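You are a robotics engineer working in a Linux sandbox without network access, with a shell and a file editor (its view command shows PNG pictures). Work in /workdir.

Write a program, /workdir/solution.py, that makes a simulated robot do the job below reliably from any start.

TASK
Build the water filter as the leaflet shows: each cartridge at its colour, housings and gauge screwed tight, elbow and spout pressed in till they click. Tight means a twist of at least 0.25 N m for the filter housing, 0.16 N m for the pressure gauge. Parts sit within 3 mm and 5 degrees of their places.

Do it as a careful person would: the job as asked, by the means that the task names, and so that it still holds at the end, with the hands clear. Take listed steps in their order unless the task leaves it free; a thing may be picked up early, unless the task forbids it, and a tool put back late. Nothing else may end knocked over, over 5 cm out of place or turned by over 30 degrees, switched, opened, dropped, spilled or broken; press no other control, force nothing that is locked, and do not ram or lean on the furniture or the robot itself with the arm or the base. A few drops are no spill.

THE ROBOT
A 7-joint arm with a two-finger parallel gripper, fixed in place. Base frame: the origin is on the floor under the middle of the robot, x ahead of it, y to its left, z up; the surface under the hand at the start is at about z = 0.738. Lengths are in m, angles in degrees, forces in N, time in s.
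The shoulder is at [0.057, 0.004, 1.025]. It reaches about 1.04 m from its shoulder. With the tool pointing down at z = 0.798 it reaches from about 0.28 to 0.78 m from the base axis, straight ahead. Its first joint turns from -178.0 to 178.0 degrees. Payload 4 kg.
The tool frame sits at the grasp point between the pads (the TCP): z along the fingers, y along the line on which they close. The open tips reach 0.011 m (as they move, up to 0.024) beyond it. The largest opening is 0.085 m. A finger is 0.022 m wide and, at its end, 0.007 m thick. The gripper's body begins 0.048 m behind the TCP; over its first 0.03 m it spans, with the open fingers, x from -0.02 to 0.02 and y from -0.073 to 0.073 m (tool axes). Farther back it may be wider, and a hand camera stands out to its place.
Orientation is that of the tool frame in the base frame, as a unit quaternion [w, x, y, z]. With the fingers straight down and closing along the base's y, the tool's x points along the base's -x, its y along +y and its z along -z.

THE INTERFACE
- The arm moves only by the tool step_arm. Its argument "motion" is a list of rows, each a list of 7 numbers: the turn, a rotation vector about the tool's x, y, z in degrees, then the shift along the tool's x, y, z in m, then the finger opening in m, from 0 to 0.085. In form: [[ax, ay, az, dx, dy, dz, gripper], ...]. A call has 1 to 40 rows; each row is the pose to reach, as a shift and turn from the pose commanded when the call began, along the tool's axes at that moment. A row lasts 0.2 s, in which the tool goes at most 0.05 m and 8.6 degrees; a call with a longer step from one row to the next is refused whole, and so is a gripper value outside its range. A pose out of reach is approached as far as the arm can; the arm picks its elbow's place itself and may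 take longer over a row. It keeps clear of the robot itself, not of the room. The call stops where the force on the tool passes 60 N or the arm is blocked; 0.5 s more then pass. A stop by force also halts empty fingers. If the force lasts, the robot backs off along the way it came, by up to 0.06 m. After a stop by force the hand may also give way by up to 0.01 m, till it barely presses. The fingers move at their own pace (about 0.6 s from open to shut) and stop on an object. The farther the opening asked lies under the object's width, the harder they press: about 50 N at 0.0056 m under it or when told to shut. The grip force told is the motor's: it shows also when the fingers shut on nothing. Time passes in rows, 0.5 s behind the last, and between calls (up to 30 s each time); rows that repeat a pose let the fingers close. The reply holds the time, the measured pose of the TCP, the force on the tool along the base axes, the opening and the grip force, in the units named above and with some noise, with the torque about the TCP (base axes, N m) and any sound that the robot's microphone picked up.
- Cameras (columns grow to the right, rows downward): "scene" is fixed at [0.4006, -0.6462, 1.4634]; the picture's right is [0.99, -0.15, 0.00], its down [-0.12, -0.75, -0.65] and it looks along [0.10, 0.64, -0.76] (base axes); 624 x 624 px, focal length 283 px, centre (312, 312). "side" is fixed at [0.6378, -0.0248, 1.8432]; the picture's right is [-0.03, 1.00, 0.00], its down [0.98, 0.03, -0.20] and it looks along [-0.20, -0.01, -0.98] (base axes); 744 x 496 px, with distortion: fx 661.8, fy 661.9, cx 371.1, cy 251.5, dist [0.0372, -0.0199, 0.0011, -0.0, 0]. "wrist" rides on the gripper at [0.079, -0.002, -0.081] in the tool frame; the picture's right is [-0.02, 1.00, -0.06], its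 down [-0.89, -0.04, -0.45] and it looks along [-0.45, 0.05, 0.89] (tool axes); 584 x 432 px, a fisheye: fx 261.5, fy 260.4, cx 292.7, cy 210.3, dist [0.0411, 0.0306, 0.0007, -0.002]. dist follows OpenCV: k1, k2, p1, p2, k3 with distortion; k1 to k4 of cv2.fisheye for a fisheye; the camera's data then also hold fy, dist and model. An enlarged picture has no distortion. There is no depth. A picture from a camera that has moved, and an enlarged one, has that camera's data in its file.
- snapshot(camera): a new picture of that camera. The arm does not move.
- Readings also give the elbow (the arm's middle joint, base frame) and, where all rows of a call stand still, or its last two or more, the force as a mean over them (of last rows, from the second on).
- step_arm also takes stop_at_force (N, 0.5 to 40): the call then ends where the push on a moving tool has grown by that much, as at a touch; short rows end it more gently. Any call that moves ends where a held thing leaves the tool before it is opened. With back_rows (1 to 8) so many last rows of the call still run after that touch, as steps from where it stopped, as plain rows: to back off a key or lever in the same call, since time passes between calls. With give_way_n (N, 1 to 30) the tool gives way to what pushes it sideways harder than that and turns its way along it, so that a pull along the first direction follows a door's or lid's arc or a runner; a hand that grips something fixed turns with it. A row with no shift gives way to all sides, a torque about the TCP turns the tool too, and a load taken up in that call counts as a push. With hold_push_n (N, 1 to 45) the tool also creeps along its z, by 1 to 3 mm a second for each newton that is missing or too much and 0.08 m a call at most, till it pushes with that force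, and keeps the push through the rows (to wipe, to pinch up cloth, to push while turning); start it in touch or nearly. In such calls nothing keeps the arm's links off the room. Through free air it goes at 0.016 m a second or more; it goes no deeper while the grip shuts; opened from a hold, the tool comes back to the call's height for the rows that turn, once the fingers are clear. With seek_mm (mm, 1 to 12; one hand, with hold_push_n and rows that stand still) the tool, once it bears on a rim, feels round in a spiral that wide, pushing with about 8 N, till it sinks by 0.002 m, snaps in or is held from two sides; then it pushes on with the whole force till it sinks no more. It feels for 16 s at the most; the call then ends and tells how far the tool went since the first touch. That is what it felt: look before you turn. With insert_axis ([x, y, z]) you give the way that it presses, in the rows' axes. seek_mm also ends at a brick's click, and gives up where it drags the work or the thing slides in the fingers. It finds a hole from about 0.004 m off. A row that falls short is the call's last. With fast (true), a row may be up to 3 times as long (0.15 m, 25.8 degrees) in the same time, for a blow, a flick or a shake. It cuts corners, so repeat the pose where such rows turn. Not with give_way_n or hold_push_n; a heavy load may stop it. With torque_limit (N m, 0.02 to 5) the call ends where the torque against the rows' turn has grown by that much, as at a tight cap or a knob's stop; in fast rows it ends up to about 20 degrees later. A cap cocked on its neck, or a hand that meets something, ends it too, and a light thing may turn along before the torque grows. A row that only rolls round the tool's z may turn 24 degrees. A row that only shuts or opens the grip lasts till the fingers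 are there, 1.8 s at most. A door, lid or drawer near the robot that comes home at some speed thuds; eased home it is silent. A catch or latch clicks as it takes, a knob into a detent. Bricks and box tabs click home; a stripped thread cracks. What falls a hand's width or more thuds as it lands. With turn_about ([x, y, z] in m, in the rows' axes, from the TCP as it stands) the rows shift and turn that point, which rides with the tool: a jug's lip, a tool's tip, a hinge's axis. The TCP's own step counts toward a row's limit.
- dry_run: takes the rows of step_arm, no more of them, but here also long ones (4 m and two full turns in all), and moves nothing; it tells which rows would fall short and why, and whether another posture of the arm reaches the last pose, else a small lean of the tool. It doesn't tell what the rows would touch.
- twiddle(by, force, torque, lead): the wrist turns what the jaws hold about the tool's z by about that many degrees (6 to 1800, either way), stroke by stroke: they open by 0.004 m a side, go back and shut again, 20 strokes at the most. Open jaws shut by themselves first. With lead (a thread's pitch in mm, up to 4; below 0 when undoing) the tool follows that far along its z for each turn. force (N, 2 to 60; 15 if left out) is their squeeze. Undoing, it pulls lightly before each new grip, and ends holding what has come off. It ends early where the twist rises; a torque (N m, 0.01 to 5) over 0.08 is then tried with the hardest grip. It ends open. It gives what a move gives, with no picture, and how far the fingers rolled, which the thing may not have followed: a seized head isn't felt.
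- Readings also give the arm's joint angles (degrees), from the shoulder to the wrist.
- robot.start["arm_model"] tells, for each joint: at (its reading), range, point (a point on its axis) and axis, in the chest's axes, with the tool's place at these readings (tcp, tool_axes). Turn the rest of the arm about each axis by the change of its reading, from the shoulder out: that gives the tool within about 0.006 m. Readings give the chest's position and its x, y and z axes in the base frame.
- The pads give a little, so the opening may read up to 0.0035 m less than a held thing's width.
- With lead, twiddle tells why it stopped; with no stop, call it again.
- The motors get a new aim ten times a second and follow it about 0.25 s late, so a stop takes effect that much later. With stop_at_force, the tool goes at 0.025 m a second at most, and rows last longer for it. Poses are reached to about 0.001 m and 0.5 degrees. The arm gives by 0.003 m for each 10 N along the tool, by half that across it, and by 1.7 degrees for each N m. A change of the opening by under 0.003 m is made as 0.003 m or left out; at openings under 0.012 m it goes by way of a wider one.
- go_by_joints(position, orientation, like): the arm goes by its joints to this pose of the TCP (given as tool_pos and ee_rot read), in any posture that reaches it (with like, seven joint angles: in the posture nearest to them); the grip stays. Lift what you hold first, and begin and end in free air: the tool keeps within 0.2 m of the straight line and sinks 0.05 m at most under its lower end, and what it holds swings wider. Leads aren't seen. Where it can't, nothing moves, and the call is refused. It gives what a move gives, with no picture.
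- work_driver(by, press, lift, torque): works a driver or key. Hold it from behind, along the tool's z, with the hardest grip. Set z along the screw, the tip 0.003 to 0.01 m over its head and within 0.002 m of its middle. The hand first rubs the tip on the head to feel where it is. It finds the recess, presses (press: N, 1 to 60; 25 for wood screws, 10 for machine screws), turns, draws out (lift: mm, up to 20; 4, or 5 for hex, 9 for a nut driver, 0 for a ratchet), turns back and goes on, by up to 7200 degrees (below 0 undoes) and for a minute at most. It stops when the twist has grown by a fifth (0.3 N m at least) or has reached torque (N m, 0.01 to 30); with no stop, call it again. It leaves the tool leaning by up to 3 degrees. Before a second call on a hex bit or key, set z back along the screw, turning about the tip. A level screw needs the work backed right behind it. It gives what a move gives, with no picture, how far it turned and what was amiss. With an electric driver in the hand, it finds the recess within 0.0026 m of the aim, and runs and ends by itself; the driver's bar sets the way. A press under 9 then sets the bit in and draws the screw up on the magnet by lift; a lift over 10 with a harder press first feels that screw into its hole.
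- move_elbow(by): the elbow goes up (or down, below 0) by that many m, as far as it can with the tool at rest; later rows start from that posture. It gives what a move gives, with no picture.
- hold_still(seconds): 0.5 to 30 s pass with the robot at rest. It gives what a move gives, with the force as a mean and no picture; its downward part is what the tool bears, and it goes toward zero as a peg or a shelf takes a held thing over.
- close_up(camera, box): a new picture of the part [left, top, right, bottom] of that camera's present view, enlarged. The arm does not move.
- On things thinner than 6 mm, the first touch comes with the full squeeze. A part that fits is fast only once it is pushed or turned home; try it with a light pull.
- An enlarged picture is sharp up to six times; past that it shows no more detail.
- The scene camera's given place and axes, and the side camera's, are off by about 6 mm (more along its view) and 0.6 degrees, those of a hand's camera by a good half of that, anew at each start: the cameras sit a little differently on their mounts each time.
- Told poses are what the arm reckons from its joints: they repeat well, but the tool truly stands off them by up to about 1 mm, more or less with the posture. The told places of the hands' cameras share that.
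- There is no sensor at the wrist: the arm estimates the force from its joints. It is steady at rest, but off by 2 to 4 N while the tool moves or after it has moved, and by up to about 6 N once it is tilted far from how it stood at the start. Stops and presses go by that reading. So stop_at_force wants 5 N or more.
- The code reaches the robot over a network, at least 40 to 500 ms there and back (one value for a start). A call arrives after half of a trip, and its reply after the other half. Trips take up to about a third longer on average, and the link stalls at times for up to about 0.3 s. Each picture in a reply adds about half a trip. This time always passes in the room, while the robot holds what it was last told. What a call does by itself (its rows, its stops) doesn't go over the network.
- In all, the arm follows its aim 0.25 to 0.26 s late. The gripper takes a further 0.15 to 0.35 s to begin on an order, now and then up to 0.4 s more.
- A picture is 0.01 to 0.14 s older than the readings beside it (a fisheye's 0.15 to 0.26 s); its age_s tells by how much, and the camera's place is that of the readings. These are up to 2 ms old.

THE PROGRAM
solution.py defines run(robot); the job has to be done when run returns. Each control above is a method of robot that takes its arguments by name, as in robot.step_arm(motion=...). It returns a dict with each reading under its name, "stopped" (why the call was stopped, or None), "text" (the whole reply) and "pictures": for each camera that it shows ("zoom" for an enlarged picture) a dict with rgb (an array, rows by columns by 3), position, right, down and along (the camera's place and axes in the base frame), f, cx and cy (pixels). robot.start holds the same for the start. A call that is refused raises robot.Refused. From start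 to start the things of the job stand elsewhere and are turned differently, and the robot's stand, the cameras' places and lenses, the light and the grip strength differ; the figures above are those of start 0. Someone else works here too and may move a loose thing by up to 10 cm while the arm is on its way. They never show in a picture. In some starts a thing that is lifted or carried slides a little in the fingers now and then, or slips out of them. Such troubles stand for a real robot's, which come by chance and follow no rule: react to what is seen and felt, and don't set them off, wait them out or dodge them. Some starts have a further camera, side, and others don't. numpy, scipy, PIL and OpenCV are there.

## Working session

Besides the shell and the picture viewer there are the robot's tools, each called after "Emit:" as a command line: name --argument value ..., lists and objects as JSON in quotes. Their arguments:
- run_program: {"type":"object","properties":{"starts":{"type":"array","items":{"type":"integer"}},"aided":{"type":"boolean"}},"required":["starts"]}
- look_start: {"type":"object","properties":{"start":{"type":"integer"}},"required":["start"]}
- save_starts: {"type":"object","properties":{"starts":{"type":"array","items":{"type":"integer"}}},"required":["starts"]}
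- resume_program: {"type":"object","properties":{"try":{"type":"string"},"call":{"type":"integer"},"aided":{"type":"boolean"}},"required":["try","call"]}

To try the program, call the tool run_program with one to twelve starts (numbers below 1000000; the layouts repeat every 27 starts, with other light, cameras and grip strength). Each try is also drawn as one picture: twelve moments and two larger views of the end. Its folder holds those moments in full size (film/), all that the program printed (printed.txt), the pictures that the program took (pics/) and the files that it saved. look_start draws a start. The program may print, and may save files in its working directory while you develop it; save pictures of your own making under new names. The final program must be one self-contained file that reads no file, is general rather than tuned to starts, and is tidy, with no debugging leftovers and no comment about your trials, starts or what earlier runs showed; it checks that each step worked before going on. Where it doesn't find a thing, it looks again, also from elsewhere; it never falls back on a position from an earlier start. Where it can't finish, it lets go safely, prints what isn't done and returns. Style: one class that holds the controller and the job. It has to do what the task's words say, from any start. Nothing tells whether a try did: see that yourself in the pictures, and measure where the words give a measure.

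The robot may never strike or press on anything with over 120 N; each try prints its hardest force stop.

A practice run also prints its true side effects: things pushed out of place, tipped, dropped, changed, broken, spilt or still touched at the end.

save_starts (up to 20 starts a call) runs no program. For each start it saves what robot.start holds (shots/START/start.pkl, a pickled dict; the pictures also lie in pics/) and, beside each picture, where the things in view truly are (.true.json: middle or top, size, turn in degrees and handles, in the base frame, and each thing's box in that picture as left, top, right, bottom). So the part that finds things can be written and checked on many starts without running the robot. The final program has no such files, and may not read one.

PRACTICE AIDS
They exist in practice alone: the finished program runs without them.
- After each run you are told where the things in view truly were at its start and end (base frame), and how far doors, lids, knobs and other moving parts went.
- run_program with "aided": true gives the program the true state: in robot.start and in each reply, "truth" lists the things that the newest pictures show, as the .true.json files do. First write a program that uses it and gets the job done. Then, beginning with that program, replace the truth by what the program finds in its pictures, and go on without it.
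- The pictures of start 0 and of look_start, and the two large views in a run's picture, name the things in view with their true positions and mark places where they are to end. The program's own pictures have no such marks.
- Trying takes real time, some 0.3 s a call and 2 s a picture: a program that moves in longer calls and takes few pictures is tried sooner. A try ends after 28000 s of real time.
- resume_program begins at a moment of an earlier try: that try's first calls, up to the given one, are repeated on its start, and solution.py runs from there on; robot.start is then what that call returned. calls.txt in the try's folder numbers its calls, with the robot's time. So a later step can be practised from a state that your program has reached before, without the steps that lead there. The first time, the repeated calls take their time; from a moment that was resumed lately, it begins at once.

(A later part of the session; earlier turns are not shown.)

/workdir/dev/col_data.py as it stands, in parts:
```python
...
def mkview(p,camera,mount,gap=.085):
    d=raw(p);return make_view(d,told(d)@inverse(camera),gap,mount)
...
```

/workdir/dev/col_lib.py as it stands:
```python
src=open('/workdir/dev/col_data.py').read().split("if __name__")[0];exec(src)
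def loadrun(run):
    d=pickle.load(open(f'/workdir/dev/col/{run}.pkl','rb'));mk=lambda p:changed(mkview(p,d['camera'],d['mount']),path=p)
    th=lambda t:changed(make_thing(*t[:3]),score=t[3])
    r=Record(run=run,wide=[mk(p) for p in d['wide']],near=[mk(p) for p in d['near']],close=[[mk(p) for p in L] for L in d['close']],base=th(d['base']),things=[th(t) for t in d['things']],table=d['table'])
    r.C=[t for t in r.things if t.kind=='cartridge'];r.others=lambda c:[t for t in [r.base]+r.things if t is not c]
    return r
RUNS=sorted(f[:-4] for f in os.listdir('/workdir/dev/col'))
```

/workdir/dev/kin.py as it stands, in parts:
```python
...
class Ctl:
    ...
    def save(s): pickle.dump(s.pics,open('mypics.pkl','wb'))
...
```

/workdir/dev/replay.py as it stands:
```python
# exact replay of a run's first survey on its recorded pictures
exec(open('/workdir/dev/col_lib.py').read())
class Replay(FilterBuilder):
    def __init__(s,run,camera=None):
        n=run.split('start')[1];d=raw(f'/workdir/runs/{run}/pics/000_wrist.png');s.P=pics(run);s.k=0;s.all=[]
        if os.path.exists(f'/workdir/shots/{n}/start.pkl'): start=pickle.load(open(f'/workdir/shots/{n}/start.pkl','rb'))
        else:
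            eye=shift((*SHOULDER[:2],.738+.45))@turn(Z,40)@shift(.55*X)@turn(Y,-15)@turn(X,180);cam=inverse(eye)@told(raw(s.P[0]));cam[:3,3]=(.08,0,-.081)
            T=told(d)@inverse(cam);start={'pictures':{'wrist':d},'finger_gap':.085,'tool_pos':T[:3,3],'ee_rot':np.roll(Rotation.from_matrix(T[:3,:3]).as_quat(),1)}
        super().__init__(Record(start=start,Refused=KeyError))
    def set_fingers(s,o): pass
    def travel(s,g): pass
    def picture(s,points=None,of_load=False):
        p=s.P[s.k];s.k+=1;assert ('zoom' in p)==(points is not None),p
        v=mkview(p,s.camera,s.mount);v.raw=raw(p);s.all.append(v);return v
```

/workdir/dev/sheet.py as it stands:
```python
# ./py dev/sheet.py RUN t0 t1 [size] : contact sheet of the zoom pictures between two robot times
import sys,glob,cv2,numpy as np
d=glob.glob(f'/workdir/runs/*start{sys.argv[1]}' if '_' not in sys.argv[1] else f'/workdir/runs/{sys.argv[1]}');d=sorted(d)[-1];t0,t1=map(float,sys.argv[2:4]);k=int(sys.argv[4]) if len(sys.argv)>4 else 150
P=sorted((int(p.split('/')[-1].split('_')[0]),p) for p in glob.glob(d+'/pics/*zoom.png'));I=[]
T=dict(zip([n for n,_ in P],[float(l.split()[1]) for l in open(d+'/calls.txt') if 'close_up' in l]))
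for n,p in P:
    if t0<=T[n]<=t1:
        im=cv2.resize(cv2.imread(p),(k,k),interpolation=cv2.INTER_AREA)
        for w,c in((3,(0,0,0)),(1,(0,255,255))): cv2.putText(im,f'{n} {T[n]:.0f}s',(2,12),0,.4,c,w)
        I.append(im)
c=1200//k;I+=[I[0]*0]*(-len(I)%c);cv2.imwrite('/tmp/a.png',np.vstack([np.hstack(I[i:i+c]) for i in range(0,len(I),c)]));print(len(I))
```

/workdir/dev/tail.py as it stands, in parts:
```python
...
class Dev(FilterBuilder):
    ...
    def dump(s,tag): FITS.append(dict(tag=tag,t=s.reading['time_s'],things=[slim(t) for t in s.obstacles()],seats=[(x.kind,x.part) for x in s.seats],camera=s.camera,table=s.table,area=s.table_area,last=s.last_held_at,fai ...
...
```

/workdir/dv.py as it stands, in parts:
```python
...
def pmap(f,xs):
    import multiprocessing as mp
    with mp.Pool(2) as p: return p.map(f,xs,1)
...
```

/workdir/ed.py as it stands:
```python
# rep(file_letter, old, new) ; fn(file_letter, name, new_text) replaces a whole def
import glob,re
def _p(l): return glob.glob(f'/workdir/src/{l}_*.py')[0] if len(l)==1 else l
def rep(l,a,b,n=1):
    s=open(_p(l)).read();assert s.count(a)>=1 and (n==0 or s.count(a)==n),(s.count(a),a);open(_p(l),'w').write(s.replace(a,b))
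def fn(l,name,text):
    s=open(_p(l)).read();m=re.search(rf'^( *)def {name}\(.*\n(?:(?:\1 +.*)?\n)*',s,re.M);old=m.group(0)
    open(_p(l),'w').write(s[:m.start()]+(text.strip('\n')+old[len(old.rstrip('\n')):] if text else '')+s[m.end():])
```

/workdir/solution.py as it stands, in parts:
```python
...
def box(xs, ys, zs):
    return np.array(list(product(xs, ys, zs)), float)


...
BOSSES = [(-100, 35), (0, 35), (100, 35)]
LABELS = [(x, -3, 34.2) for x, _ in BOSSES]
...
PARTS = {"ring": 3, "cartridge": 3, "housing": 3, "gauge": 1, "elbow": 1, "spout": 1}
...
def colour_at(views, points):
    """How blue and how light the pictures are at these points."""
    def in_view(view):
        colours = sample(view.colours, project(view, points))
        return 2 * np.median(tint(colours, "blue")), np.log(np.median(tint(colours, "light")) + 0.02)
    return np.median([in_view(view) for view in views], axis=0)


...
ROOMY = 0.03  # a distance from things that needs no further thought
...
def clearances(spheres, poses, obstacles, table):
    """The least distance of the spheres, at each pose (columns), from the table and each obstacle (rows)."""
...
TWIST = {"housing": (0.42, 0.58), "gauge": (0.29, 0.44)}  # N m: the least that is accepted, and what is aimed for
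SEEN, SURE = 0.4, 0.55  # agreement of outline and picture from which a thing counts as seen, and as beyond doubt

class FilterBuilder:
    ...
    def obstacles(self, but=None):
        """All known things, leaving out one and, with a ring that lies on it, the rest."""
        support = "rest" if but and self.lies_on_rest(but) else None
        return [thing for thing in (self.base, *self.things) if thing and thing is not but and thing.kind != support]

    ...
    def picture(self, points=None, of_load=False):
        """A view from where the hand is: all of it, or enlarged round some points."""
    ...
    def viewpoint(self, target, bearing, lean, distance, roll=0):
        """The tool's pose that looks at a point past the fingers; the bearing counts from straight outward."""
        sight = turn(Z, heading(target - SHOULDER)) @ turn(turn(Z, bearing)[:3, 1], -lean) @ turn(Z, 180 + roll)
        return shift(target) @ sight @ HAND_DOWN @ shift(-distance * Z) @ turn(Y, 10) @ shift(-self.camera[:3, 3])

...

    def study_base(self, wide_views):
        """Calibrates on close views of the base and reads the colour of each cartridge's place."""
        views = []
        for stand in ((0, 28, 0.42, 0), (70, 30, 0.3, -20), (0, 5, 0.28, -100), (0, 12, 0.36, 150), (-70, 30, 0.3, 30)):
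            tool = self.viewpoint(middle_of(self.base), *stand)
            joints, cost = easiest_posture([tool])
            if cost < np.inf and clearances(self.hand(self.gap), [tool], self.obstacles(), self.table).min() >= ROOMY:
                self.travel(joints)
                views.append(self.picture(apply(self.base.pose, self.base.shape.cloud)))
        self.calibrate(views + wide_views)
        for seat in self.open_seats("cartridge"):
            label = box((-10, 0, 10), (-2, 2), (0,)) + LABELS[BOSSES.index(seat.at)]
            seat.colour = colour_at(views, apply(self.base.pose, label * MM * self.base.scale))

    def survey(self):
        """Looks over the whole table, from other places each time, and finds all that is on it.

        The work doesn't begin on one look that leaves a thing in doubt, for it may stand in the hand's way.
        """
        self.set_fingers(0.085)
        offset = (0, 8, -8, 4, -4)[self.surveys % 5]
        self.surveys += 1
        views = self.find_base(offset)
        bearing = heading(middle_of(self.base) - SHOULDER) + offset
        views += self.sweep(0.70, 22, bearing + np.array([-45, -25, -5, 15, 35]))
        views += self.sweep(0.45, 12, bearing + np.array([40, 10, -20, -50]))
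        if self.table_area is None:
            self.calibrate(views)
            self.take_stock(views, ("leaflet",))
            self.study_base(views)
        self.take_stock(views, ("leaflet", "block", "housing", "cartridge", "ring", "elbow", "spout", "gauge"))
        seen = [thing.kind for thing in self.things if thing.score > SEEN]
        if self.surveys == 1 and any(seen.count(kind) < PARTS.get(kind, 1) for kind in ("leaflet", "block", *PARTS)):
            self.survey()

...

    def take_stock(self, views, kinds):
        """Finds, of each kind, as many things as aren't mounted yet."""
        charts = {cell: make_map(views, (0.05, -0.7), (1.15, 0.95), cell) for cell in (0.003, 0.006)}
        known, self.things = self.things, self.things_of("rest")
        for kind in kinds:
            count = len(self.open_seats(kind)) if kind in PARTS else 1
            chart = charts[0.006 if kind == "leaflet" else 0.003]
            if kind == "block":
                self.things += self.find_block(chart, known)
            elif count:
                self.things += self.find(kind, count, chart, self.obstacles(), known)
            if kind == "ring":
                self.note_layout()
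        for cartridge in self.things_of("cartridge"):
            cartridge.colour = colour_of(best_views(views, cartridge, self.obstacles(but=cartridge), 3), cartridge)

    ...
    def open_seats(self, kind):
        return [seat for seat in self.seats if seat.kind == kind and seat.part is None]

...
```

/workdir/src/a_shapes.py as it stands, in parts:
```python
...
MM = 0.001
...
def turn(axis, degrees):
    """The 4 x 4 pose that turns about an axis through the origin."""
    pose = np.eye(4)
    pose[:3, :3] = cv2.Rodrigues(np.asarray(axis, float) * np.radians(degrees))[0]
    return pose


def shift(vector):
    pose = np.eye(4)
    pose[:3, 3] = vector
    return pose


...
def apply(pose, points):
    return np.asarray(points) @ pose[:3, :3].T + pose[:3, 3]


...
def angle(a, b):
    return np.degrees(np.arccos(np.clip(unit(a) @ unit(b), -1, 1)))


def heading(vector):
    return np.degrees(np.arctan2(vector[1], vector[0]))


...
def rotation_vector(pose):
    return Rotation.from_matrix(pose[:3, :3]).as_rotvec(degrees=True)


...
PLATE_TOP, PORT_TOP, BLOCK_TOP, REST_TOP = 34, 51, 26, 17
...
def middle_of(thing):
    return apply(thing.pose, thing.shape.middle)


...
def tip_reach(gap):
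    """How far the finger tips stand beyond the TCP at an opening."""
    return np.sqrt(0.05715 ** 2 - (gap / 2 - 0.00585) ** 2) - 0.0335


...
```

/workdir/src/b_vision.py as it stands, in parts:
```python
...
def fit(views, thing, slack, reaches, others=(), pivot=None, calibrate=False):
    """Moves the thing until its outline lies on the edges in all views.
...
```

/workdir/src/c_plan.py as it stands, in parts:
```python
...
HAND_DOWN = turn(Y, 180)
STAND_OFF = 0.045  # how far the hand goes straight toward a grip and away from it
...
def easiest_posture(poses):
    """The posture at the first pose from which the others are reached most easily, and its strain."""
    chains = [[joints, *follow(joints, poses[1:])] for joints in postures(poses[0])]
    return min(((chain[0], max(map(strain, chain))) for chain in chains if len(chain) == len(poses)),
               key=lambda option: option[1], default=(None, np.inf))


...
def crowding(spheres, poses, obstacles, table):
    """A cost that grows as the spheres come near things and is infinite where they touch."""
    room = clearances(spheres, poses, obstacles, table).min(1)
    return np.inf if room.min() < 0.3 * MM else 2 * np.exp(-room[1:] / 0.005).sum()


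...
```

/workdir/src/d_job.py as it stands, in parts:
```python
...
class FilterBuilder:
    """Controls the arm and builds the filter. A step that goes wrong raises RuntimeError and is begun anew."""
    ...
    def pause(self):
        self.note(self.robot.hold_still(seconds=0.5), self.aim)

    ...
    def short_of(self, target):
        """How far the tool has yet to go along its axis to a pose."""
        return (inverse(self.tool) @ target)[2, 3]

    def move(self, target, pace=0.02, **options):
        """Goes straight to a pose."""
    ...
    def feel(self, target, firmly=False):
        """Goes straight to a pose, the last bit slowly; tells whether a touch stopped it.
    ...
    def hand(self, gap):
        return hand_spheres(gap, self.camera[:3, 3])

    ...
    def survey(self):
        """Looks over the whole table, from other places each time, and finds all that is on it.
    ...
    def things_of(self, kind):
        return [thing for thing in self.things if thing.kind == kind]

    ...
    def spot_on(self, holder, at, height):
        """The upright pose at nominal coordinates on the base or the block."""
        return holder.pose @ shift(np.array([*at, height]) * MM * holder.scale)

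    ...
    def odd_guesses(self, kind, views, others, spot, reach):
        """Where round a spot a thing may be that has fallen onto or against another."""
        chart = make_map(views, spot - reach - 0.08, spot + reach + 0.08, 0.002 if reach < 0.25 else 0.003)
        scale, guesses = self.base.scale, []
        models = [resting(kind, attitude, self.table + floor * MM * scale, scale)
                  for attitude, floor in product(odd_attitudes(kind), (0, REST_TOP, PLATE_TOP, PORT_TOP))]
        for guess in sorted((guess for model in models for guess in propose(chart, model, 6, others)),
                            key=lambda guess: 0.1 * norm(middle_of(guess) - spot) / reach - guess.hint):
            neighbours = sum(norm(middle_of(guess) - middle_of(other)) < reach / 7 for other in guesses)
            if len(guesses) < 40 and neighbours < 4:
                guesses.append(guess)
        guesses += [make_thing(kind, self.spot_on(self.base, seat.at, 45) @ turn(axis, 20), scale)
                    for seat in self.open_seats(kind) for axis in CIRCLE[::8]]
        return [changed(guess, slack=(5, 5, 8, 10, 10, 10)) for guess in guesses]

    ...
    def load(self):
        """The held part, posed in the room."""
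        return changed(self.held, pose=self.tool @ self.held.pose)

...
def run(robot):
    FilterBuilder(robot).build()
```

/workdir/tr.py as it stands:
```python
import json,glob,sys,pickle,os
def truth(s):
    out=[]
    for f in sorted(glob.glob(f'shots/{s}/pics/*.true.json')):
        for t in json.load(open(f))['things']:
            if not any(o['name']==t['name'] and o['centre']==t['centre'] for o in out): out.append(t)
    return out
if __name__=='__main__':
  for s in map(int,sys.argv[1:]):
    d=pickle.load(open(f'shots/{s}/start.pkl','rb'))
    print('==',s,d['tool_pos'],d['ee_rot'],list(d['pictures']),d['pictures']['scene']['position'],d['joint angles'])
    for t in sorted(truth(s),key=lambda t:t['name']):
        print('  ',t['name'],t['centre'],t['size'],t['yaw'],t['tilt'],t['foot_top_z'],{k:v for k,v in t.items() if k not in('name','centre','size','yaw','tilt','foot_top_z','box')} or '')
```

Emit:
run_program --starts '[1066,1001,1068,1071,1072,1073]'

```text
start 1066: the program ran to its end; ended at 1546 s after 791 calls; force stops 0; side effects: none; picture: runs/047_start1066/film.png
truly, at the start (base frame, m): filter base middle [0.564, 0.079, 0.765], turned -4.0 degrees; sealing ring middle [0.572, 0.259, 0.754], turned 80.0 degrees; white cartridge middle [0.414, -0.224, 0.785], turned 119.0 degrees; sealing ring middle [0.663, 0.247, 0.754], turned 97.0 degrees; black cartridge middle [0.504, 0.278, 0.785], turned 142.0 degrees; sealing ring middle [0.753, 0.228, 0.754], turned 80.0 degrees; orange cartridge middle [0.573, 0.364, 0.785], turned -62.0 degrees; filter housing middle [0.404, -0.115, 0.763], turned 17.0 degrees; filter housing middle [0.701, 0.397, 0.8], turned -90.0 degrees; filter housing middle [0.654, -0.152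, 0.763], turned 126.0 degrees; pressure gauge middle [0.493, -0.321, 0.769], turned 150.0 degrees; inlet elbow middle [0.388, -0.303, 0.743], turned 144.0 degrees; swan-neck spout middle [0.581, -0.333, 0.821], turned 13.0 degrees; seal rest middle [0.666, 0.243, 0.744], turned -100.0 degrees
truly, at the end (base frame, m): filter base middle [0.565, 0.078, 0.765], turned -4.0 degrees; sealing ring middle [0.469, 0.12, 0.771], turned 68.0 degrees; white cartridge middle [0.469, 0.12, 0.818], turned 168.0 degrees; sealing ring middle [0.567, 0.112, 0.771], turned 86.0 degrees; black cartridge middle [0.568, 0.113, 0.818], turned 120.0 degrees; sealing ring middle [0.666, 0.105, 0.771], turned -5.0 degrees; orange cartridge middle [0.665, 0.105, 0.818], turned -82.0 degrees; filter housing middle [0.665, 0.105, 0.838], turned -121.0 degrees; filter housing middle [0.567, 0.113, 0.838], turned 77.0 degrees; filter housing middle [0.469, 0.12, 0.838], turned -107.0 degrees; pressure gauge middle [0.512, 0.038, 0.794], turned -9.0 degrees; inlet elbow middle [0.424, 0.045, 0.793], turned -4.0 degrees; swan-neck spout middle [0.684, -0.001, 0.848], turned -6.0 degrees
The housing is tight at 1.03 N m.
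The housing is tight at 0.84 N m.
The housing is tight at 0.45 N m.
The gauge is tight at 0.71 N m.
The elbow clicked.
The spout clicked.
The filter is built.

start 1001: the program ran to its end; ended at 1458 s after 807 calls; force stops 0; side effects: none; picture: runs/047_start1001/film.png
truly, at the start (base frame, m): filter base middle [0.499, 0.12, 0.77], turned -8.0 degrees; sealing ring middle [0.433, 0.255, 0.76], turned 107.0 degrees; white cartridge middle [0.667, 0.394, 0.79], turned 97.0 degrees; sealing ring middle [0.506, 0.285, 0.76], turned 109.0 degrees; black cartridge middle [0.435, 0.439, 0.79], turned -152.0 degrees; sealing ring middle [0.592, 0.321, 0.76], turned 107.0 degrees; orange cartridge middle [0.737, 0.375, 0.79], turned 38.0 degrees; filter housing middle [0.376, -0.043, 0.768], turned -69.0 degrees; filter housing middle [0.505, -0.07, 0.768], turned 118.0 degrees; filter housing middle [0.681, -0.097, 0.768], turned -57.0 degrees; pressure gauge middle [0.463, -0.219, 0.76], turned -8.0 degrees; inlet elbow middle [0.341, -0.188, 0.748], turned 106.0 degrees; swan-neck spout middle [0.537, -0.326, 0.825], turned -13.0 degrees; fitting block middle [0.464, -0.279, 0.754], turned -103.0 degrees
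truly, at the end (base frame, m): filter base middle [0.498, 0.119, 0.77], turned -8.0 degrees; sealing ring middle [0.599, 0.139, 0.776], turned 93.0 degrees; white cartridge middle [0.408, 0.166, 0.822], turned -38.0 degrees; sealing ring middle [0.504, 0.152, 0.776], turned 104.0 degrees; black cartridge middle [0.504, 0.153, 0.822], turned 176.0 degrees; sealing ring middle [0.408, 0.167, 0.776], turned 115.0 degrees; orange cartridge middle [0.599, 0.139, 0.822], turned 167.0 degrees; filter housing middle [0.408, 0.166, 0.841], turned 37.0 degrees; filter housing middle [0.503, 0.152, 0.841], turned -158.0 degrees; filter housing middle [0.599, 0.138, 0.841], turned -172.0 degrees; pressure gauge middle [0.444, 0.083, 0.799], turned -78.0 degrees; inlet elbow middle [0.359, 0.096, 0.798], turned -9.0 degrees; swan-neck spout middle [0.611, 0.033, 0.852], turned -8.0 degrees
The housing is tight at 0.82 N m.
The housing is tight at 0.79 N m.
The housing is tight at 0.73 N m.
The gauge is tight at 1.14 N m.
The elbow clicked.
The spout clicked.
The filter is built.

start 1068: the program ran to its end; ended at 1576 s after 828 calls; force stops 0; side effects: none; picture: runs/047_start1068/film.png
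truly, at the start (base frame, m): filter base middle [0.431, 0.207, 0.761], turned -88.0 degrees; sealing ring middle [0.396, 0.407, 0.75], turned -69.0 degrees; white cartridge middle [0.375, 0.472, 0.781], turned 16.0 degrees; sealing ring middle [0.486, 0.442, 0.75], turned 111.0 degrees; black cartridge middle [0.537, 0.535, 0.781], turned -120.0 degrees; sealing ring middle [0.574, 0.476, 0.75], turned 111.0 degrees; orange cartridge middle [0.678, 0.554, 0.781], turned 104.0 degrees; filter housing middle [0.44, -0.065, 0.76], turned 177.0 degrees; filter housing middle [0.555, -0.019, 0.76], turned -61.0 degrees; filter housing middle [0.676, 0.148, 0.76], turned -156.0 degrees; pressure gauge middle [0.648, -0.202, 0.752], turned 149.0 degrees; inlet elbow middle [0.474, -0.172, 0.74], turned 158.0 degrees; swan-neck spout middle [0.709, -0.1, 0.816], turned 27.0 degrees; fitting block middle [0.625, -0.112, 0.746], turned -63.0 degrees
truly, at the end (base frame, m): filter base middle [0.429, 0.207, 0.761], turned -88.0 degrees; sealing ring middle [0.459, 0.302, 0.767], turned -113.0 degrees; white cartridge middle [0.459, 0.303, 0.813], turned -4.0 degrees; sealing ring middle [0.462, 0.208, 0.767], turned 97.0 degrees; black cartridge middle [0.462, 0.208, 0.813], turned -4.0 degrees; sealing ring middle [0.466, 0.113, 0.767], turned 131.0 degrees; orange cartridge middle [0.466, 0.113, 0.813], turned -75.0 degrees; filter housing middle [0.466, 0.114, 0.831], turned 141.0 degrees; filter housing middle [0.462, 0.208, 0.831], turned -9.0 degrees; filter housing middle [0.458, 0.303, 0.831], turned 4.0 degrees; pressure gauge middle [0.385, 0.252, 0.79], turned 158.0 degrees; inlet elbow middle [0.381, 0.337, 0.789], turned -87.0 degrees; swan-neck spout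 middle [0.367, 0.083, 0.842], turned -88.0 degrees
The housing is tight at 0.86 N m.
The housing is tight at 1.04 N m.
The housing is tight at 0.81 N m.
The gauge is tight at 0.56 N m.
The elbow clicked.
The spout clicked.
The filter is built.

start 1071: the program ran to its end; ended at 1616 s after 903 calls; force stops 0; side effects: none; picture: runs/047_start1071/film.png
truly, at the start (base frame, m): filter base middle [0.486, 0.232, 0.777], turned 8.0 degrees; sealing ring middle [0.324, 0.34, 0.767], turned -66.0 degrees; white cartridge middle [0.311, 0.566, 0.796], turned 180.0 degrees; sealing ring middle [0.401, 0.382, 0.767], turned 113.0 degrees; black cartridge middle [0.464, 0.633, 0.796], turned -79.0 degrees; sealing ring middle [0.48, 0.426, 0.767], turned -64.0 degrees; orange cartridge middle [0.421, 0.569, 0.796], turned 99.0 degrees; filter housing middle [0.34, -0.066, 0.775], turned 117.0 degrees; filter housing middle [0.463, -0.012, 0.775], turned 26.0 degrees; filter housing middle [0.59, 0.018, 0.775], turned 90.0 degrees; pressure gauge middle [0.516, -0.256, 0.768], turned 119.0 degrees; inlet elbow middle [0.4, -0.26, 0.756], turned 126.0 degrees; swan-neck spout middle [0.614, -0.15, 0.831], turned 17.0 degrees; seal rest middle [0.401, 0.382, 0.757], turned -62.0 degrees
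truly, at the end (base frame, m): filter base middle [0.485, 0.231, 0.777], turned 8.0 degrees; sealing ring middle [0.574, 0.277, 0.783], turned -100.0 degrees; white cartridge middle [0.388, 0.251, 0.828], turned 146.0 degrees; sealing ring middle [0.48, 0.265, 0.783], turned 79.0 degrees; black cartridge middle [0.481, 0.264, 0.828], turned -94.0 degrees; sealing ring middle [0.387, 0.251, 0.783], turned -75.0 degrees; orange cartridge middle [0.573, 0.277, 0.828], turned 61.0 degrees; filter housing middle [0.574, 0.277, 0.847], turned -34.0 degrees; filter housing middle [0.388, 0.25, 0.847], turned 111.0 degrees; filter housing middle [0.481, 0.264, 0.847], turned -177.0 degrees; pressure gauge middle [0.445, 0.183, 0.805], turned -57.0 degrees; inlet elbow middle [0.362, 0.171, 0.805], turned 9.0 degrees; swan-neck spout middle [0.614, 0.183, 0.857], turned 7.0 degrees; fitting block middle [0.529, -0.147, 0.762], turned -72.0 degrees
truly, parts that move: cream mailer left inner wall turns from 90 (shut) to 0 (open) degrees: 0 at the start, 0 to 0 on the way, 0 at the end
Setback: the housing has moved
The housing is tight at 0.61 N m.
The housing is tight at 0.95 N m.
The housing is tight at 1.34 N m.
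The gauge is tight at 0.86 N m.
The elbow clicked.
The spout clicked.
The filter is built.

start 1072: the program ran to its end; ended at 1546 s after 867 calls; force stops 0; side effects: none; picture: runs/047_start1072/film.png
truly, at the start (base frame, m): filter base middle [0.555, 0.169, 0.768], turned -170.0 degrees; sealing ring middle [0.467, 0.332, 0.758], turned 93.0 degrees; white cartridge middle [0.657, 0.421, 0.788], turned 78.0 degrees; sealing ring middle [0.567, 0.338, 0.758], turned 96.0 degrees; black cartridge middle [0.574, 0.454, 0.788], turned -110.0 degrees; sealing ring middle [0.66, 0.343, 0.758], turned 93.0 degrees; orange cartridge middle [0.374, 0.33, 0.788], turned -117.0 degrees; filter housing middle [0.41, -0.057, 0.766], turned 19.0 degrees; filter housing middle [0.573, -0.004, 0.766], turned 166.0 degrees; filter housing middle [0.711, -0.061, 0.766], turned -19.0 degrees; pressure gauge middle [0.537, -0.279, 0.758], turned -55.0 degrees; inlet elbow middle [0.408, -0.257, 0.746], turned 19.0 degrees; swan-neck spout middle [0.655, -0.249, 0.824], turned -17.0 degrees; seal rest middle [0.563, 0.338, 0.747], turned -87.0 degrees
truly, at the end (base frame, m): filter base middle [0.554, 0.168, 0.768], turned -170.0 degrees; sealing ring middle [0.56, 0.134, 0.774], turned 66.0 degrees; white cartridge middle [0.656, 0.151, 0.821], turned 58.0 degrees; sealing ring middle [0.656, 0.151, 0.774], turned 68.0 degrees; black cartridge middle [0.56, 0.135, 0.821], turned -143.0 degrees; sealing ring middle [0.463, 0.118, 0.774], turned 81.0 degrees; orange cartridge middle [0.463, 0.118, 0.821], turned -163.0 degrees; filter housing middle [0.656, 0.151, 0.84], turned 115.0 degrees; filter housing middle [0.56, 0.135, 0.84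], turned 123.0 degrees; filter housing middle [0.464, 0.118, 0.84], turned 118.0 degrees; pressure gauge middle [0.594, 0.219, 0.797], turned -103.0 degrees; inlet elbow middle [0.68, 0.234, 0.796], turned -171.0 degrees; swan-neck spout middle [0.42, 0.215, 0.851], turned -171.0 degrees
Setback: the ring slipped out of the fingers
The housing is tight at 0.57 N m.
The housing is tight at 0.67 N m.
The housing is tight at 0.98 N m.
The gauge is tight at 0.84 N m.
The elbow clicked.
The spout clicked.
The filter is built.

start 1073: the program ran to its end; ended at 720 s after 423 calls; force stops 0; side effects: none; picture: runs/047_start1073/film.png
truly, at the start (base frame, m): filter base middle [0.531, 0.146, 0.773], turned -116.0 degrees; sealing ring middle [0.517, 0.426, 0.76], turned 71.0 degrees; white cartridge middle [0.626, 0.472, 0.793], turned -13.0 degrees; sealing ring middle [0.599, 0.398, 0.76], turned -129.0 degrees; black cartridge middle [0.399, 0.498, 0.793], turned -92.0 degrees; sealing ring middle [0.681, 0.37, 0.76], turned 71.0 degrees; orange cartridge middle [0.379, 0.41, 0.793], turned 5.0 degrees; filter housing middle [0.424, -0.079, 0.771], turned 70.0 degrees; filter housing middle [0.562, -0.091, 0.771], turned 61.0 degrees; filter housing middle [0.7, -0.041, 0.771], turned -175.0 degrees; pressure gauge middle [0.697, -0.335, 0.762], turned -75.0 degrees; inlet elbow middle [0.523, -0.316, 0.75], turned 153.0 degrees; swan-neck spout middle [0.738, -0.23, 0.831], turned 28.0 degrees
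truly, at the end (base frame, m): filter base middle [0.531, 0.146, 0.773], turned -116.0 degrees; sealing ring middle [0.521, 0.43, 0.76], turned 71.0 degrees; white cartridge middle [0.626, 0.472, 0.793], turned -13.0 degrees; sealing ring middle [0.603, 0.402, 0.76], turned -129.0 degrees; black cartridge middle [0.399, 0.498, 0.793], turned -92.0 degrees; sealing ring middle [0.685, 0.373, 0.76], turned 71.0 degrees; orange cartridge middle [0.379, 0.41, 0.793], turned 5.0 degrees; filter housing middle [0.424, -0.079, 0.771], turned 70.0 degrees; filter housing middle [0.562, -0.091, 0.771], turned 61.0 degrees; filter housing middle [0.7, -0.041, 0.771], turned -175.0 degrees; pressure gauge middle [0.697, -0.335, 0.762], turned -75.0 degrees; inlet elbow middle [0.523, -0.316, 0.75], turned 153.0 degrees; swan-neck spout middle [0.738, -0.23, 0.831], turned 28.0 degrees
Setback: the fingers met something on their way to the ring
Setback: the fingers met something on their way to the ring
Setback: the fingers met something on their way to the ring
Setback: the fingers met something on their way to the ring
Setback: the fingers met something on their way to the ring
Setback: the fingers met something on their way to the ring
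Not done: ring, ring, ring, cartridge, cartridge, cartridge, housing, housing, housing, gauge, elbow, spout
```

```bash
cd /workdir; ./py dev/sheet.py 047_start1073 60 330 200 && cp /tmp/a.png dev/sheet.png; cat > /tmp/r1.py <<'EOF'
exec(open('/workdir/dev/replay.py').read())
class R(Replay):
    def calibrate(s,v):
        super().calibrate(v);print('cal',len(v),round(s.base.score,2),round(s.base.scale,3),round(s.table*1e3,1),s.mount[:3,3]*1e3,rotation_vector(s.mount),apply(s.base.pose,Z*.0298*s.base.scale)*1e3)
np.set_printoptions(precision=1)
j=R('047_start1073');j.survey();print(j.k)
for t in j.things: print(t.kind,(middle_of(t)*1e3),round(heading(t.pose[:,0])),round(angle(t.pose[:3,2],Z)),round(t.score,2))
pickle.dump({k:v for k,v in vars(j).items() if k not in('robot',)},open('/tmp/r1.pkl','wb'))
EOF
./py /tmp/r1.py
```

```text
24
cal 12 0.67 1.02 734.3 [ 2.5  0.2 -1.1] [-0.2  0.3 -0.1] [532.2 144.7 764.7]
cal 16 0.69 1.022 738.3 [ 1.9 -1.3 -6.4] [-0.3  0.3 -0.2] [533.4 145.6 768.8]
16
leaflet [871.7  94.8 871. ] -84 0 0.69
block [ 647.9 -246.1  750.7] -62 0 0.54
housing [563.9 -91.9 765.3] -120 90 0.72
housing [702.9 -43.4 765.8] -176 90 0.67
housing [426.  -80.3 766.1] 86 90 0.55
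cartridge [629.2 473.1 790.1] 0 0 0.71
cartridge [381.5 411.1 789.1] 0 0 0.77
cartridge [401.9 499.5 788.9] 2 0 0.81
ring [601.3 398.4 756.9] -1 1 0.47
ring [683.6 370.4 756.5] -2 1 0.47
ring [520.  427.  756.7] -1 1 0.46
rest [601.6 398.6 746.8] -19 0 0.0
elbow [ 524.6 -317.9  745.7] 152 90 0.62
spout [ 739.6 -233.   824.6] 28 4 0.55
gauge [ 698.5 -337.4  757.9] 179 179 0.48
```

View /workdir/dev/sheet.png

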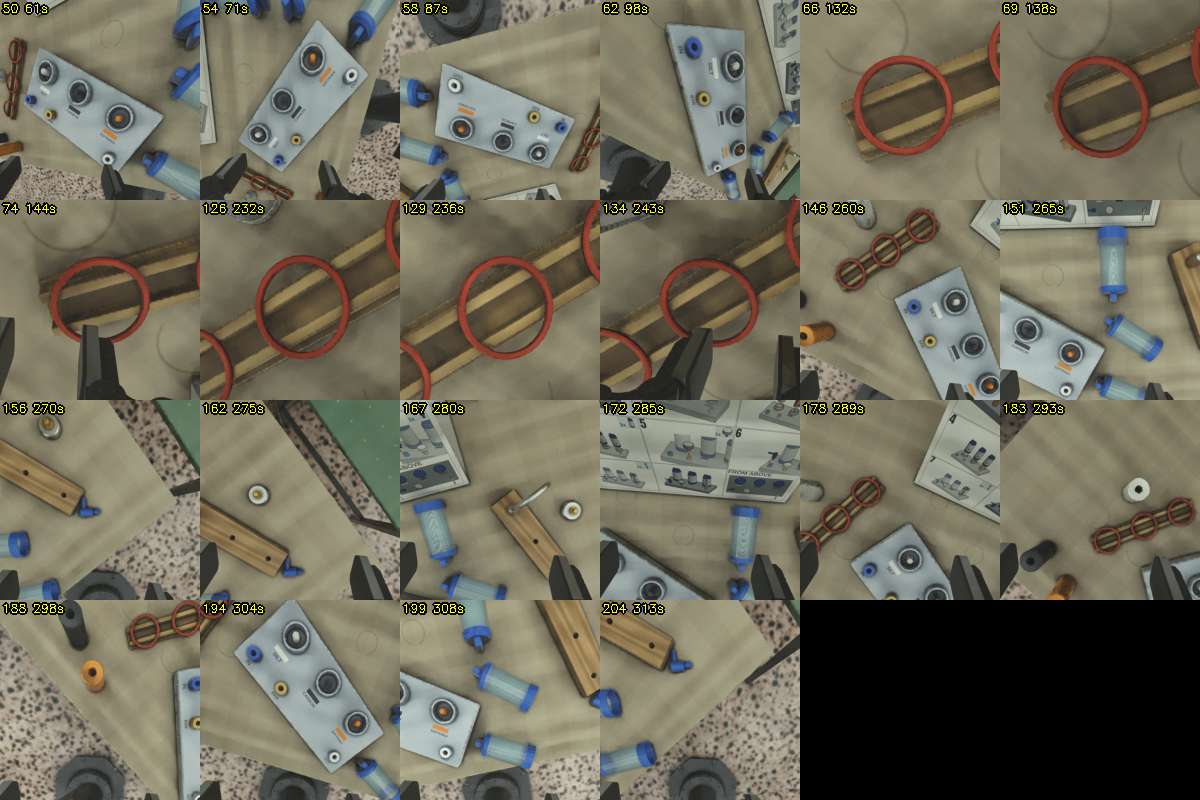

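```bash
cd /workdir; cat > /tmp/r2.py <<'EOF'
exec(open('/workdir/dev/replay.py').read())
from tr import truth
class Stop(Exception): pass
class R(Replay):
    def calibrate(s,v):
        for k in range(1 if len(v)<=12 else 4):
            super().calibrate(v);s.hist.append(apply(s.base.pose,Z*.0298*s.base.scale)[2])
        if len(v)>12: raise Stop
def f(run):
    n=run.split('start')[1];z=.773 if n=='1073' else [t for t in truth(n) if t['name']=='filter base'][0]['centre'][2]
    j=R(run);j.hist=[]
    try: j.survey()
    except Stop: pass
    return [int(n),*((np.array(j.hist)-z)*1e3),j.mount[2,3]*1e3,j.k-12]
U=['047_start1073']+[f[:-4] for f in sorted(os.listdir('dev/surv'))]
A=np.array(pmap(f,U));np.save('/tmp/r2.npy',A);np.set_printoptions(precision=1)
print(A[np.argsort(-abs(A[:,2]))[:8]]);print(A[:,1:].mean(0),A[:,1:].std(0))
EOF
timeout 570 ./py /tmp/r2.py; grep -h -B1 -A3 "STOP" runs/039_start60/log.txt | sed -n 1,6p | cut -c1-200
```

```text
[[1073.    -8.3   -4.2   -4.2   -4.2   -4.2   -6.5    4. ]
 [1065.     7.3    2.5    2.4    2.5    2.4    3.9    4. ]
 [1014.     3.4    1.8    1.8    1.8    1.8    2.6    4. ]
 [1013.     2.9    1.6    1.6    1.6    1.6    2.9    4. ]
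 [1015.     0.6    1.6    1.6    1.6    1.6   -5.9    4. ]
 [1059.    -3.     1.6    1.6    1.6    1.6   -3.     4. ]
 [1056.     1.8   -1.2   -1.2   -1.3   -1.3   -2.7    4. ]
 [1019.    -1.3    1.1    1.2    1.2    1.2    0.5    4. ]]
[-0.5  0.3  0.3  0.3  0.3 -0.7  4. ] [3.2 1.  1.  1.  1.  4.5 0. ]
 564.0     .step [0.0 0.0 0.0 0.0 0.0 0.0 0.0]  p [601.5 131.0 900.7] F [-3.7 -1.6  2.5] Tz 0.03 g 55.2   
 567.4     .step [  0.0   0.0 220.0   0.0   0.0   0.0   0.0] {'hold_push_n': 5, 'torque_limit': 0.58} p [601.7 131.0 898.9] F [-3.5  0.7  1.4] Tz -1.33 g 55.2  STOP stopped in row 14: the torque grew 
 568.5     .step [0.0 0.0 1.5 0.0 0.0 0.0 0.0]  p [601.7 131.1 898.9] F [-2.9 -2.9  3.8] Tz 0.09 g 55.2   
 569.5     .step [0.0 0.0 1.5 0.0 0.0 0.0 0.0]  p [601.7 131.1 898.9] F [-4.8 -0.3  1.4] Tz 0.38 g 55.2   
 570.6     .step [0.0 0.0 1.5 0.0 0.0 0.0 0.0]  p [601.8 131.2 898.8] F [-2.6 -1.9  1.7] Tz 1.63 g 55.2   
--
```

```bash
cd /workdir && cat > /tmp/e.py <<'EOF'
from ed import *
fn('d','calibrate','''    def calibrate(self, views, table=None):
        """Measures the kit's scale and the camera's seat on the empty base, and the table's height unless given."""
        if table:
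            self.base.pose[2, 3] = table
        slack = (10, 10, 0 if table else 10, 0.1, 0.1, 3)
        self.base = fit(views, self.base, slack, (12, 8, 6, 4, 2, 1.5, 1), calibrate=True)
        self.table = self.base.pose[2, 3]
        self.mount = self.mount @ self.base.mount
        for view in views:
            view.pose = view.pose @ self.base.mount

    def feel_table_height(self):
        """The table's height from a light touch on the base plate, or None if no touch is felt there.

        The pictures alone can hardly tell a lower table from a camera that sits farther back on the hand.
        """
        spheres, options = self.hand(0), []
        for at, roll in product(BARE_SPOTS, range(0, 360, 30)):
            tool = self.spot_on(self.base, at, PLATE_TOP) @ turn(Z, roll) @ HAND_DOWN @ shift(-tip_reach(0) * Z)
            poses = [tool @ shift(-back * Z) for back in (STAND_OFF, 0.01, -0.01)]
            joints, cost = easiest_posture(poses)
            options.append((cost + crowding(spheres, poses, self.things, self.table), joints, tool))
        cost, joints, tool = min(options, key=lambda option: option[0])
        if cost == np.inf:
            return None
        self.set_fingers(0)
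        self.travel(joints)
        self.pause()
        idle, table = self.reading["force"][2], None
        for depth in (-4, 2, 8, 12):
            self.feel(tool @ shift(depth * MM * Z))
            if self.reading["force"][2] - idle > 5 and abs(self.short_of(tool)) < 9 * MM:
                table = self.table + self.short_of(tool)
                break
        self.move(tool @ shift(-STAND_OFF * Z), pace=0.01)
        return table
''')
rep('a','''PLATE_TOP, PORT_TOP''','''BARE_SPOTS = [(0, -35), (45, -25)]
PLATE_TOP, PORT_TOP''')
EOF
PYTHONPATH=. python /tmp/e.py; cat > /tmp/r3.py <<'EOF'
exec(open('/workdir/dev/replay.py').read())
run='047_start1073';j=FilterBuilder.__new__(FilterBuilder);vars(j).update(pickle.load(open('/tmp/r1.pkl','rb')));np.set_printoptions(precision=1)
ring=min(j.things_of('ring'),key=lambda t:t.pose[0,3])
for k in range(2):
    V=[mkview(f'runs/{run}/pics/{n:03d}_zoom.png',j.camera,j.mount) for n in(66,69)]
    f=fit(V,ring,(5,5,5,3,3,1),(7,5,3,2,1.5));print('ring',middle_of(f)*1e3,round(f.score,2),'base',apply(j.base.pose,Z*.0298*j.base.scale)*1e3,round(j.base.score,2),round(j.base.scale,4),j.mount[:3,3]*1e3)
    j.calibrate(j.all,j.table+.0042)
EOF
./py /tmp/r3.py; grep -h -B1 -A1 "stop_at_force.*STOP" runs/039_start{60,48,68}/log.txt | cut -c1-175 | head -16; grep -h "stop_at_force" runs/039_start60/log.txt | head -4 | cut -c1-175
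```

```text
ring [519.4 426.9 759. ] 0.79 base [533.4 145.6 768.8] 0.69 1.0218 [ 1.9 -1.3 -6.4]
ring [519.5 426.5 759.6] 0.9 base [532.9 145.6 772.9] 0.57 1.0202 [ 2.2 -0.3 -9.9]
1124.2     .step [ 0.1 -0.9 -0.4 -0.2 -0.3 -0.2  0.0]  p [725.2  59.2 852.9] F [ 0.1 -0.6 -1.5] Tz 0.27 g 18.5   
1127.5     .step [ 0.0 -0.0  0.0 24.5 -0.1 23.5  0.0] {'stop_at_force': 8} p [725.1  59.5 825.1] F [ 0.8  0.5 -1.3] Tz 0.14 g 18.5  STOP stopped in row 12: the force on the to
1128.3     .step [-0.0 -0.0 -0.0 -2.7  1.6 -1.5  0.0]  p [727.3  59.2 828.4] F [ 1.0  0.4 -2.2] Tz 0.18 g 18.5   
1130.4     .step [-0.0  0.0  0.0  6.6 -0.0  6.3  0.0] {'stop_at_force': 8} p [727.5  59.4 825.2] F [ 0.7 -0.8 -0.8] Tz 0.22 g 18.5  STOP stopped in row 7: the force on the too
1131.3     .step [-0.1  0.1 -0.2 -1.2 -1.0 -3.1  0.0]  p [726.0  60.3 828.2] F [ 0.6  0.0 -2.0] Tz 0.19 g 18.5   
1133.5     .step [ 0.0  0.0  0.0  6.7 -0.0  6.4  0.0] {'stop_at_force': 8} p [726.3  60.3 825.2] F [ 0.5 -0.3 -1.4] Tz 0.06 g 18.5  STOP stopped in row 7: the force on the too
1134.4     .step [ 0.0  0.1  0.4 -1.8 -1.5 -2.5  0.0]  p [724.1  60.8 827.4] F [ 0.9  0.0 -2.1] Tz 0.0 g 18.5   
1136.7     .step [ 0.0 -0.0 -0.0  6.7 -0.0  6.4  0.0] {'stop_at_force': 8} p [724.4  60.1 825.0] F [-0.4  0.2 -1.7] Tz 0.07 g 18.5  STOP stopped in row 7: the force on the too
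1137.6     .step [-0.2 -0.1 -0.3 -2.7 -0.7 -1.5  0.0]  p [724.3  58.8 828.7] F [ 1.6  0.8 -2.7] Tz -0.08 g 18.5   
1139.8     .step [-0.0 -0.0  0.0  6.5 -0.0  6.3  0.0] {'stop_at_force': 8} p [724.3  59.1 824.9] F [ 1.7  0.8 -1.0] Tz -0.08 g 18.5  STOP stopped in row 7: the force on the to
1140.8     .step [ 0.2  0.1 -0.1 -3.1  0.0 -1.1  0.0]  p [723.9  57.6 827.6] F [-0.3  0.7 -0.8] Tz 0.03 g 18.5   
1143.3     .step [ 0.0 -0.0  0.0  6.4 -0.0  6.2  0.0] {'stop_at_force': 8} p [725.9  56.9 820.8] F [ 2.6 -0.3 -2.5] Tz 0.31 g 18.5  STOP stopped in row 7: the force on the too
1144.3     .step [ 0.2  0.1  0.0  0.6 -0.9 -1.2  0.0]  p [725.8  56.8 821.0] F [ 7.3 -2.0 -4.0] Tz 0.41 g 18.5   
--
 436.4     .step [ 0.0 -0.4 -0.1 -0.1 -0.5  0.5  0.0]  p [424.7 171.2 904.1] F [2.7 3.0 0.4] Tz 0.05 g 36.8   
 440.2     .step [ -0.0   0.0   0.0 -12.0  -0.5  44.2   0.0] {'stop_at_force': 8} p [424.4 171.7 861.2] F [1.3 0.8 1.3] Tz 0.25 g 36.8  STOP stopped in row 14: the force on th
 152.4     .step [-0.0 -0.0 -0.0  0.0  0.0 42.2 14.3] {'stop_at_force': 8} p [520.4 371.2 782.4] F [ 0.0 -0.1  3.7] Tz 0.14 g 14.7   
 168.3     .step [-0.0  0.0 -0.0  0.2  0.4 30.1  0.0] {'stop_at_force': 8} p [606.8 104.2 820.1] F [-1.3 -1.9  3.7] Tz 0.33 g 6.3   
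 201.7     .step [-0.0 -0.0  0.0  0.0 -0.0 42.2 14.3] {'stop_at_force': 8} p [609.5 360.9 782.6] F [-1.7 -0.6  4.6] Tz 0.1 g 14.1   
 216.9     .step [-0.0  0.0 -0.0  0.6  0.4 29.9  0.0] {'stop_at_force': 8} p [645.8   9.6 820.3] F [-0.7 -0.5  4.5] Tz 0.12 g 6.3   
```

```bash
cd /workdir && cat > /tmp/e.py <<'EOF'
from ed import *
fn('d','feel_table_height','''    def feel_table_height(self):
        """The table's height from two light touches on the base plate, or None unless they agree.

        The pictures alone can hardly tell a lower table from a camera that sits elsewhere on the hand.
        """
        spheres, options, errors = self.hand(0), [], []
        for at, roll in product(BARE_SPOTS, range(0, 360, 30)):
            tool = self.spot_on(self.base, at, PLATE_TOP) @ turn(Z, roll) @ HAND_DOWN @ shift(-tip_reach(0) * Z)
            poses = [tool @ shift(-back * Z) for back in (STAND_OFF, 0.015, -0.01)]
            joints, cost = easiest_posture(poses)
            options.append((cost + crowding(spheres, poses, self.things, self.table), joints, tool))
        cost, joints, tool = min(options, key=lambda option: option[0])
        if cost == np.inf:
            return None
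        self.set_fingers(0)
        self.travel(joints)
        while len(errors) < 2 and self.feel(shift((errors[0] - 5 * MM if errors else -0.014) * Z) @ tool):
            errors.append(self.short_of(tool))
            self.move(shift((errors[-1] + 3 * MM) * Z) @ tool)
        self.move(shift(STAND_OFF * Z) @ tool, pace=0.01)
        return self.table + errors[1] if len(errors) == 2 and np.ptp(errors) < MM else None
''')
fn('d','study_base','''    def study_base(self, wide_views):
        """Calibrates on close views of the base and a touch, and reads the colour of each cartridge's place."""
        views = []
        for stand in ((0, 28, 0.42, 0), (70, 30, 0.3, -20), (0, 5, 0.28, -100), (0, 12, 0.36, 150), (-70, 30, 0.3, 30)):
            tool = self.viewpoint(middle_of(self.base), *stand)
            joints, cost = easiest_posture([tool])
            if cost < np.inf and clearances(self.hand(self.gap), [tool], self.obstacles(), self.table).min() >= ROOMY:
                self.travel(joints)
                views.append(self.picture(apply(self.base.pose, self.base.shape.cloud)))
        self.calibrate(views + wide_views)
        self.calibrate(views + wide_views, self.feel_table_height())
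        for seat in self.open_seats("cartridge"):
            label = box((-10, 0, 10), (-2, 2), (0,)) + LABELS[BOSSES.index(seat.at)]
            seat.colour = colour_at(views, apply(self.base.pose, label * MM * self.base.scale))
''')
rep('d','''            self.take_stock(views, ("leaflet",))
            self.study_base(views)
        self.take_stock(views, ("leaflet", "block", "housing", "cartridge", "ring", "elbow", "spout", "gauge"))
        seen = [thing.kind for thing in self.things if thing.score > SEEN]
        if self.surveys == 1 and any(seen.count(kind) < PARTS.get(kind, 1) for kind in ("leaflet", "block", *PARTS)):
''','''            self.take_stock(views)
            self.table_area = None
            self.study_base(views)
            self.things = []
        self.take_stock(views)
        seen = [thing.kind for thing in self.things if thing.score > SEEN]
        if self.surveys == 1 and any(seen.count(kind) < PARTS.get(kind, 1) for kind in SEARCH_ORDER):
''')
rep('d','def take_stock(self, views, kinds):','def take_stock(self, views):')
rep('d','''        for kind in kinds:
''','''        for kind in SEARCH_ORDER:
''')
rep('d','''SEEN, SURE = ''','''SEARCH_ORDER = ("leaflet", "block", "housing", "cartridge", "ring", "elbow", "spout", "gauge")
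SEEN, SURE = ''')
EOF
PYTHONPATH=. python /tmp/e.py; cat > dev/e24.py <<'EOF'
_fth=FilterBuilder.feel_table_height
def fth(s):
    h=_fth(s);b=[x for x in DEV.truth if x['name']=='filter base']
    log('TOUCH minus vision',h and round((h-s.table)*1e3,2),'minus truth',h and b and round((h+.0298*s.base.scale-b[0]['centre'][2])*1e3,2),b and (b[0]['foot_top_z'],b[0]['size']),round(s.base.scale,4),h)
    return h if PIN else None
Dev.feel_table_height=fth
EOF
./mk dev 'MAXSET=1;STOP="cartridge";PIN=False'; cat dev/e24.py >> solution.py
```

```text
(no output)
```

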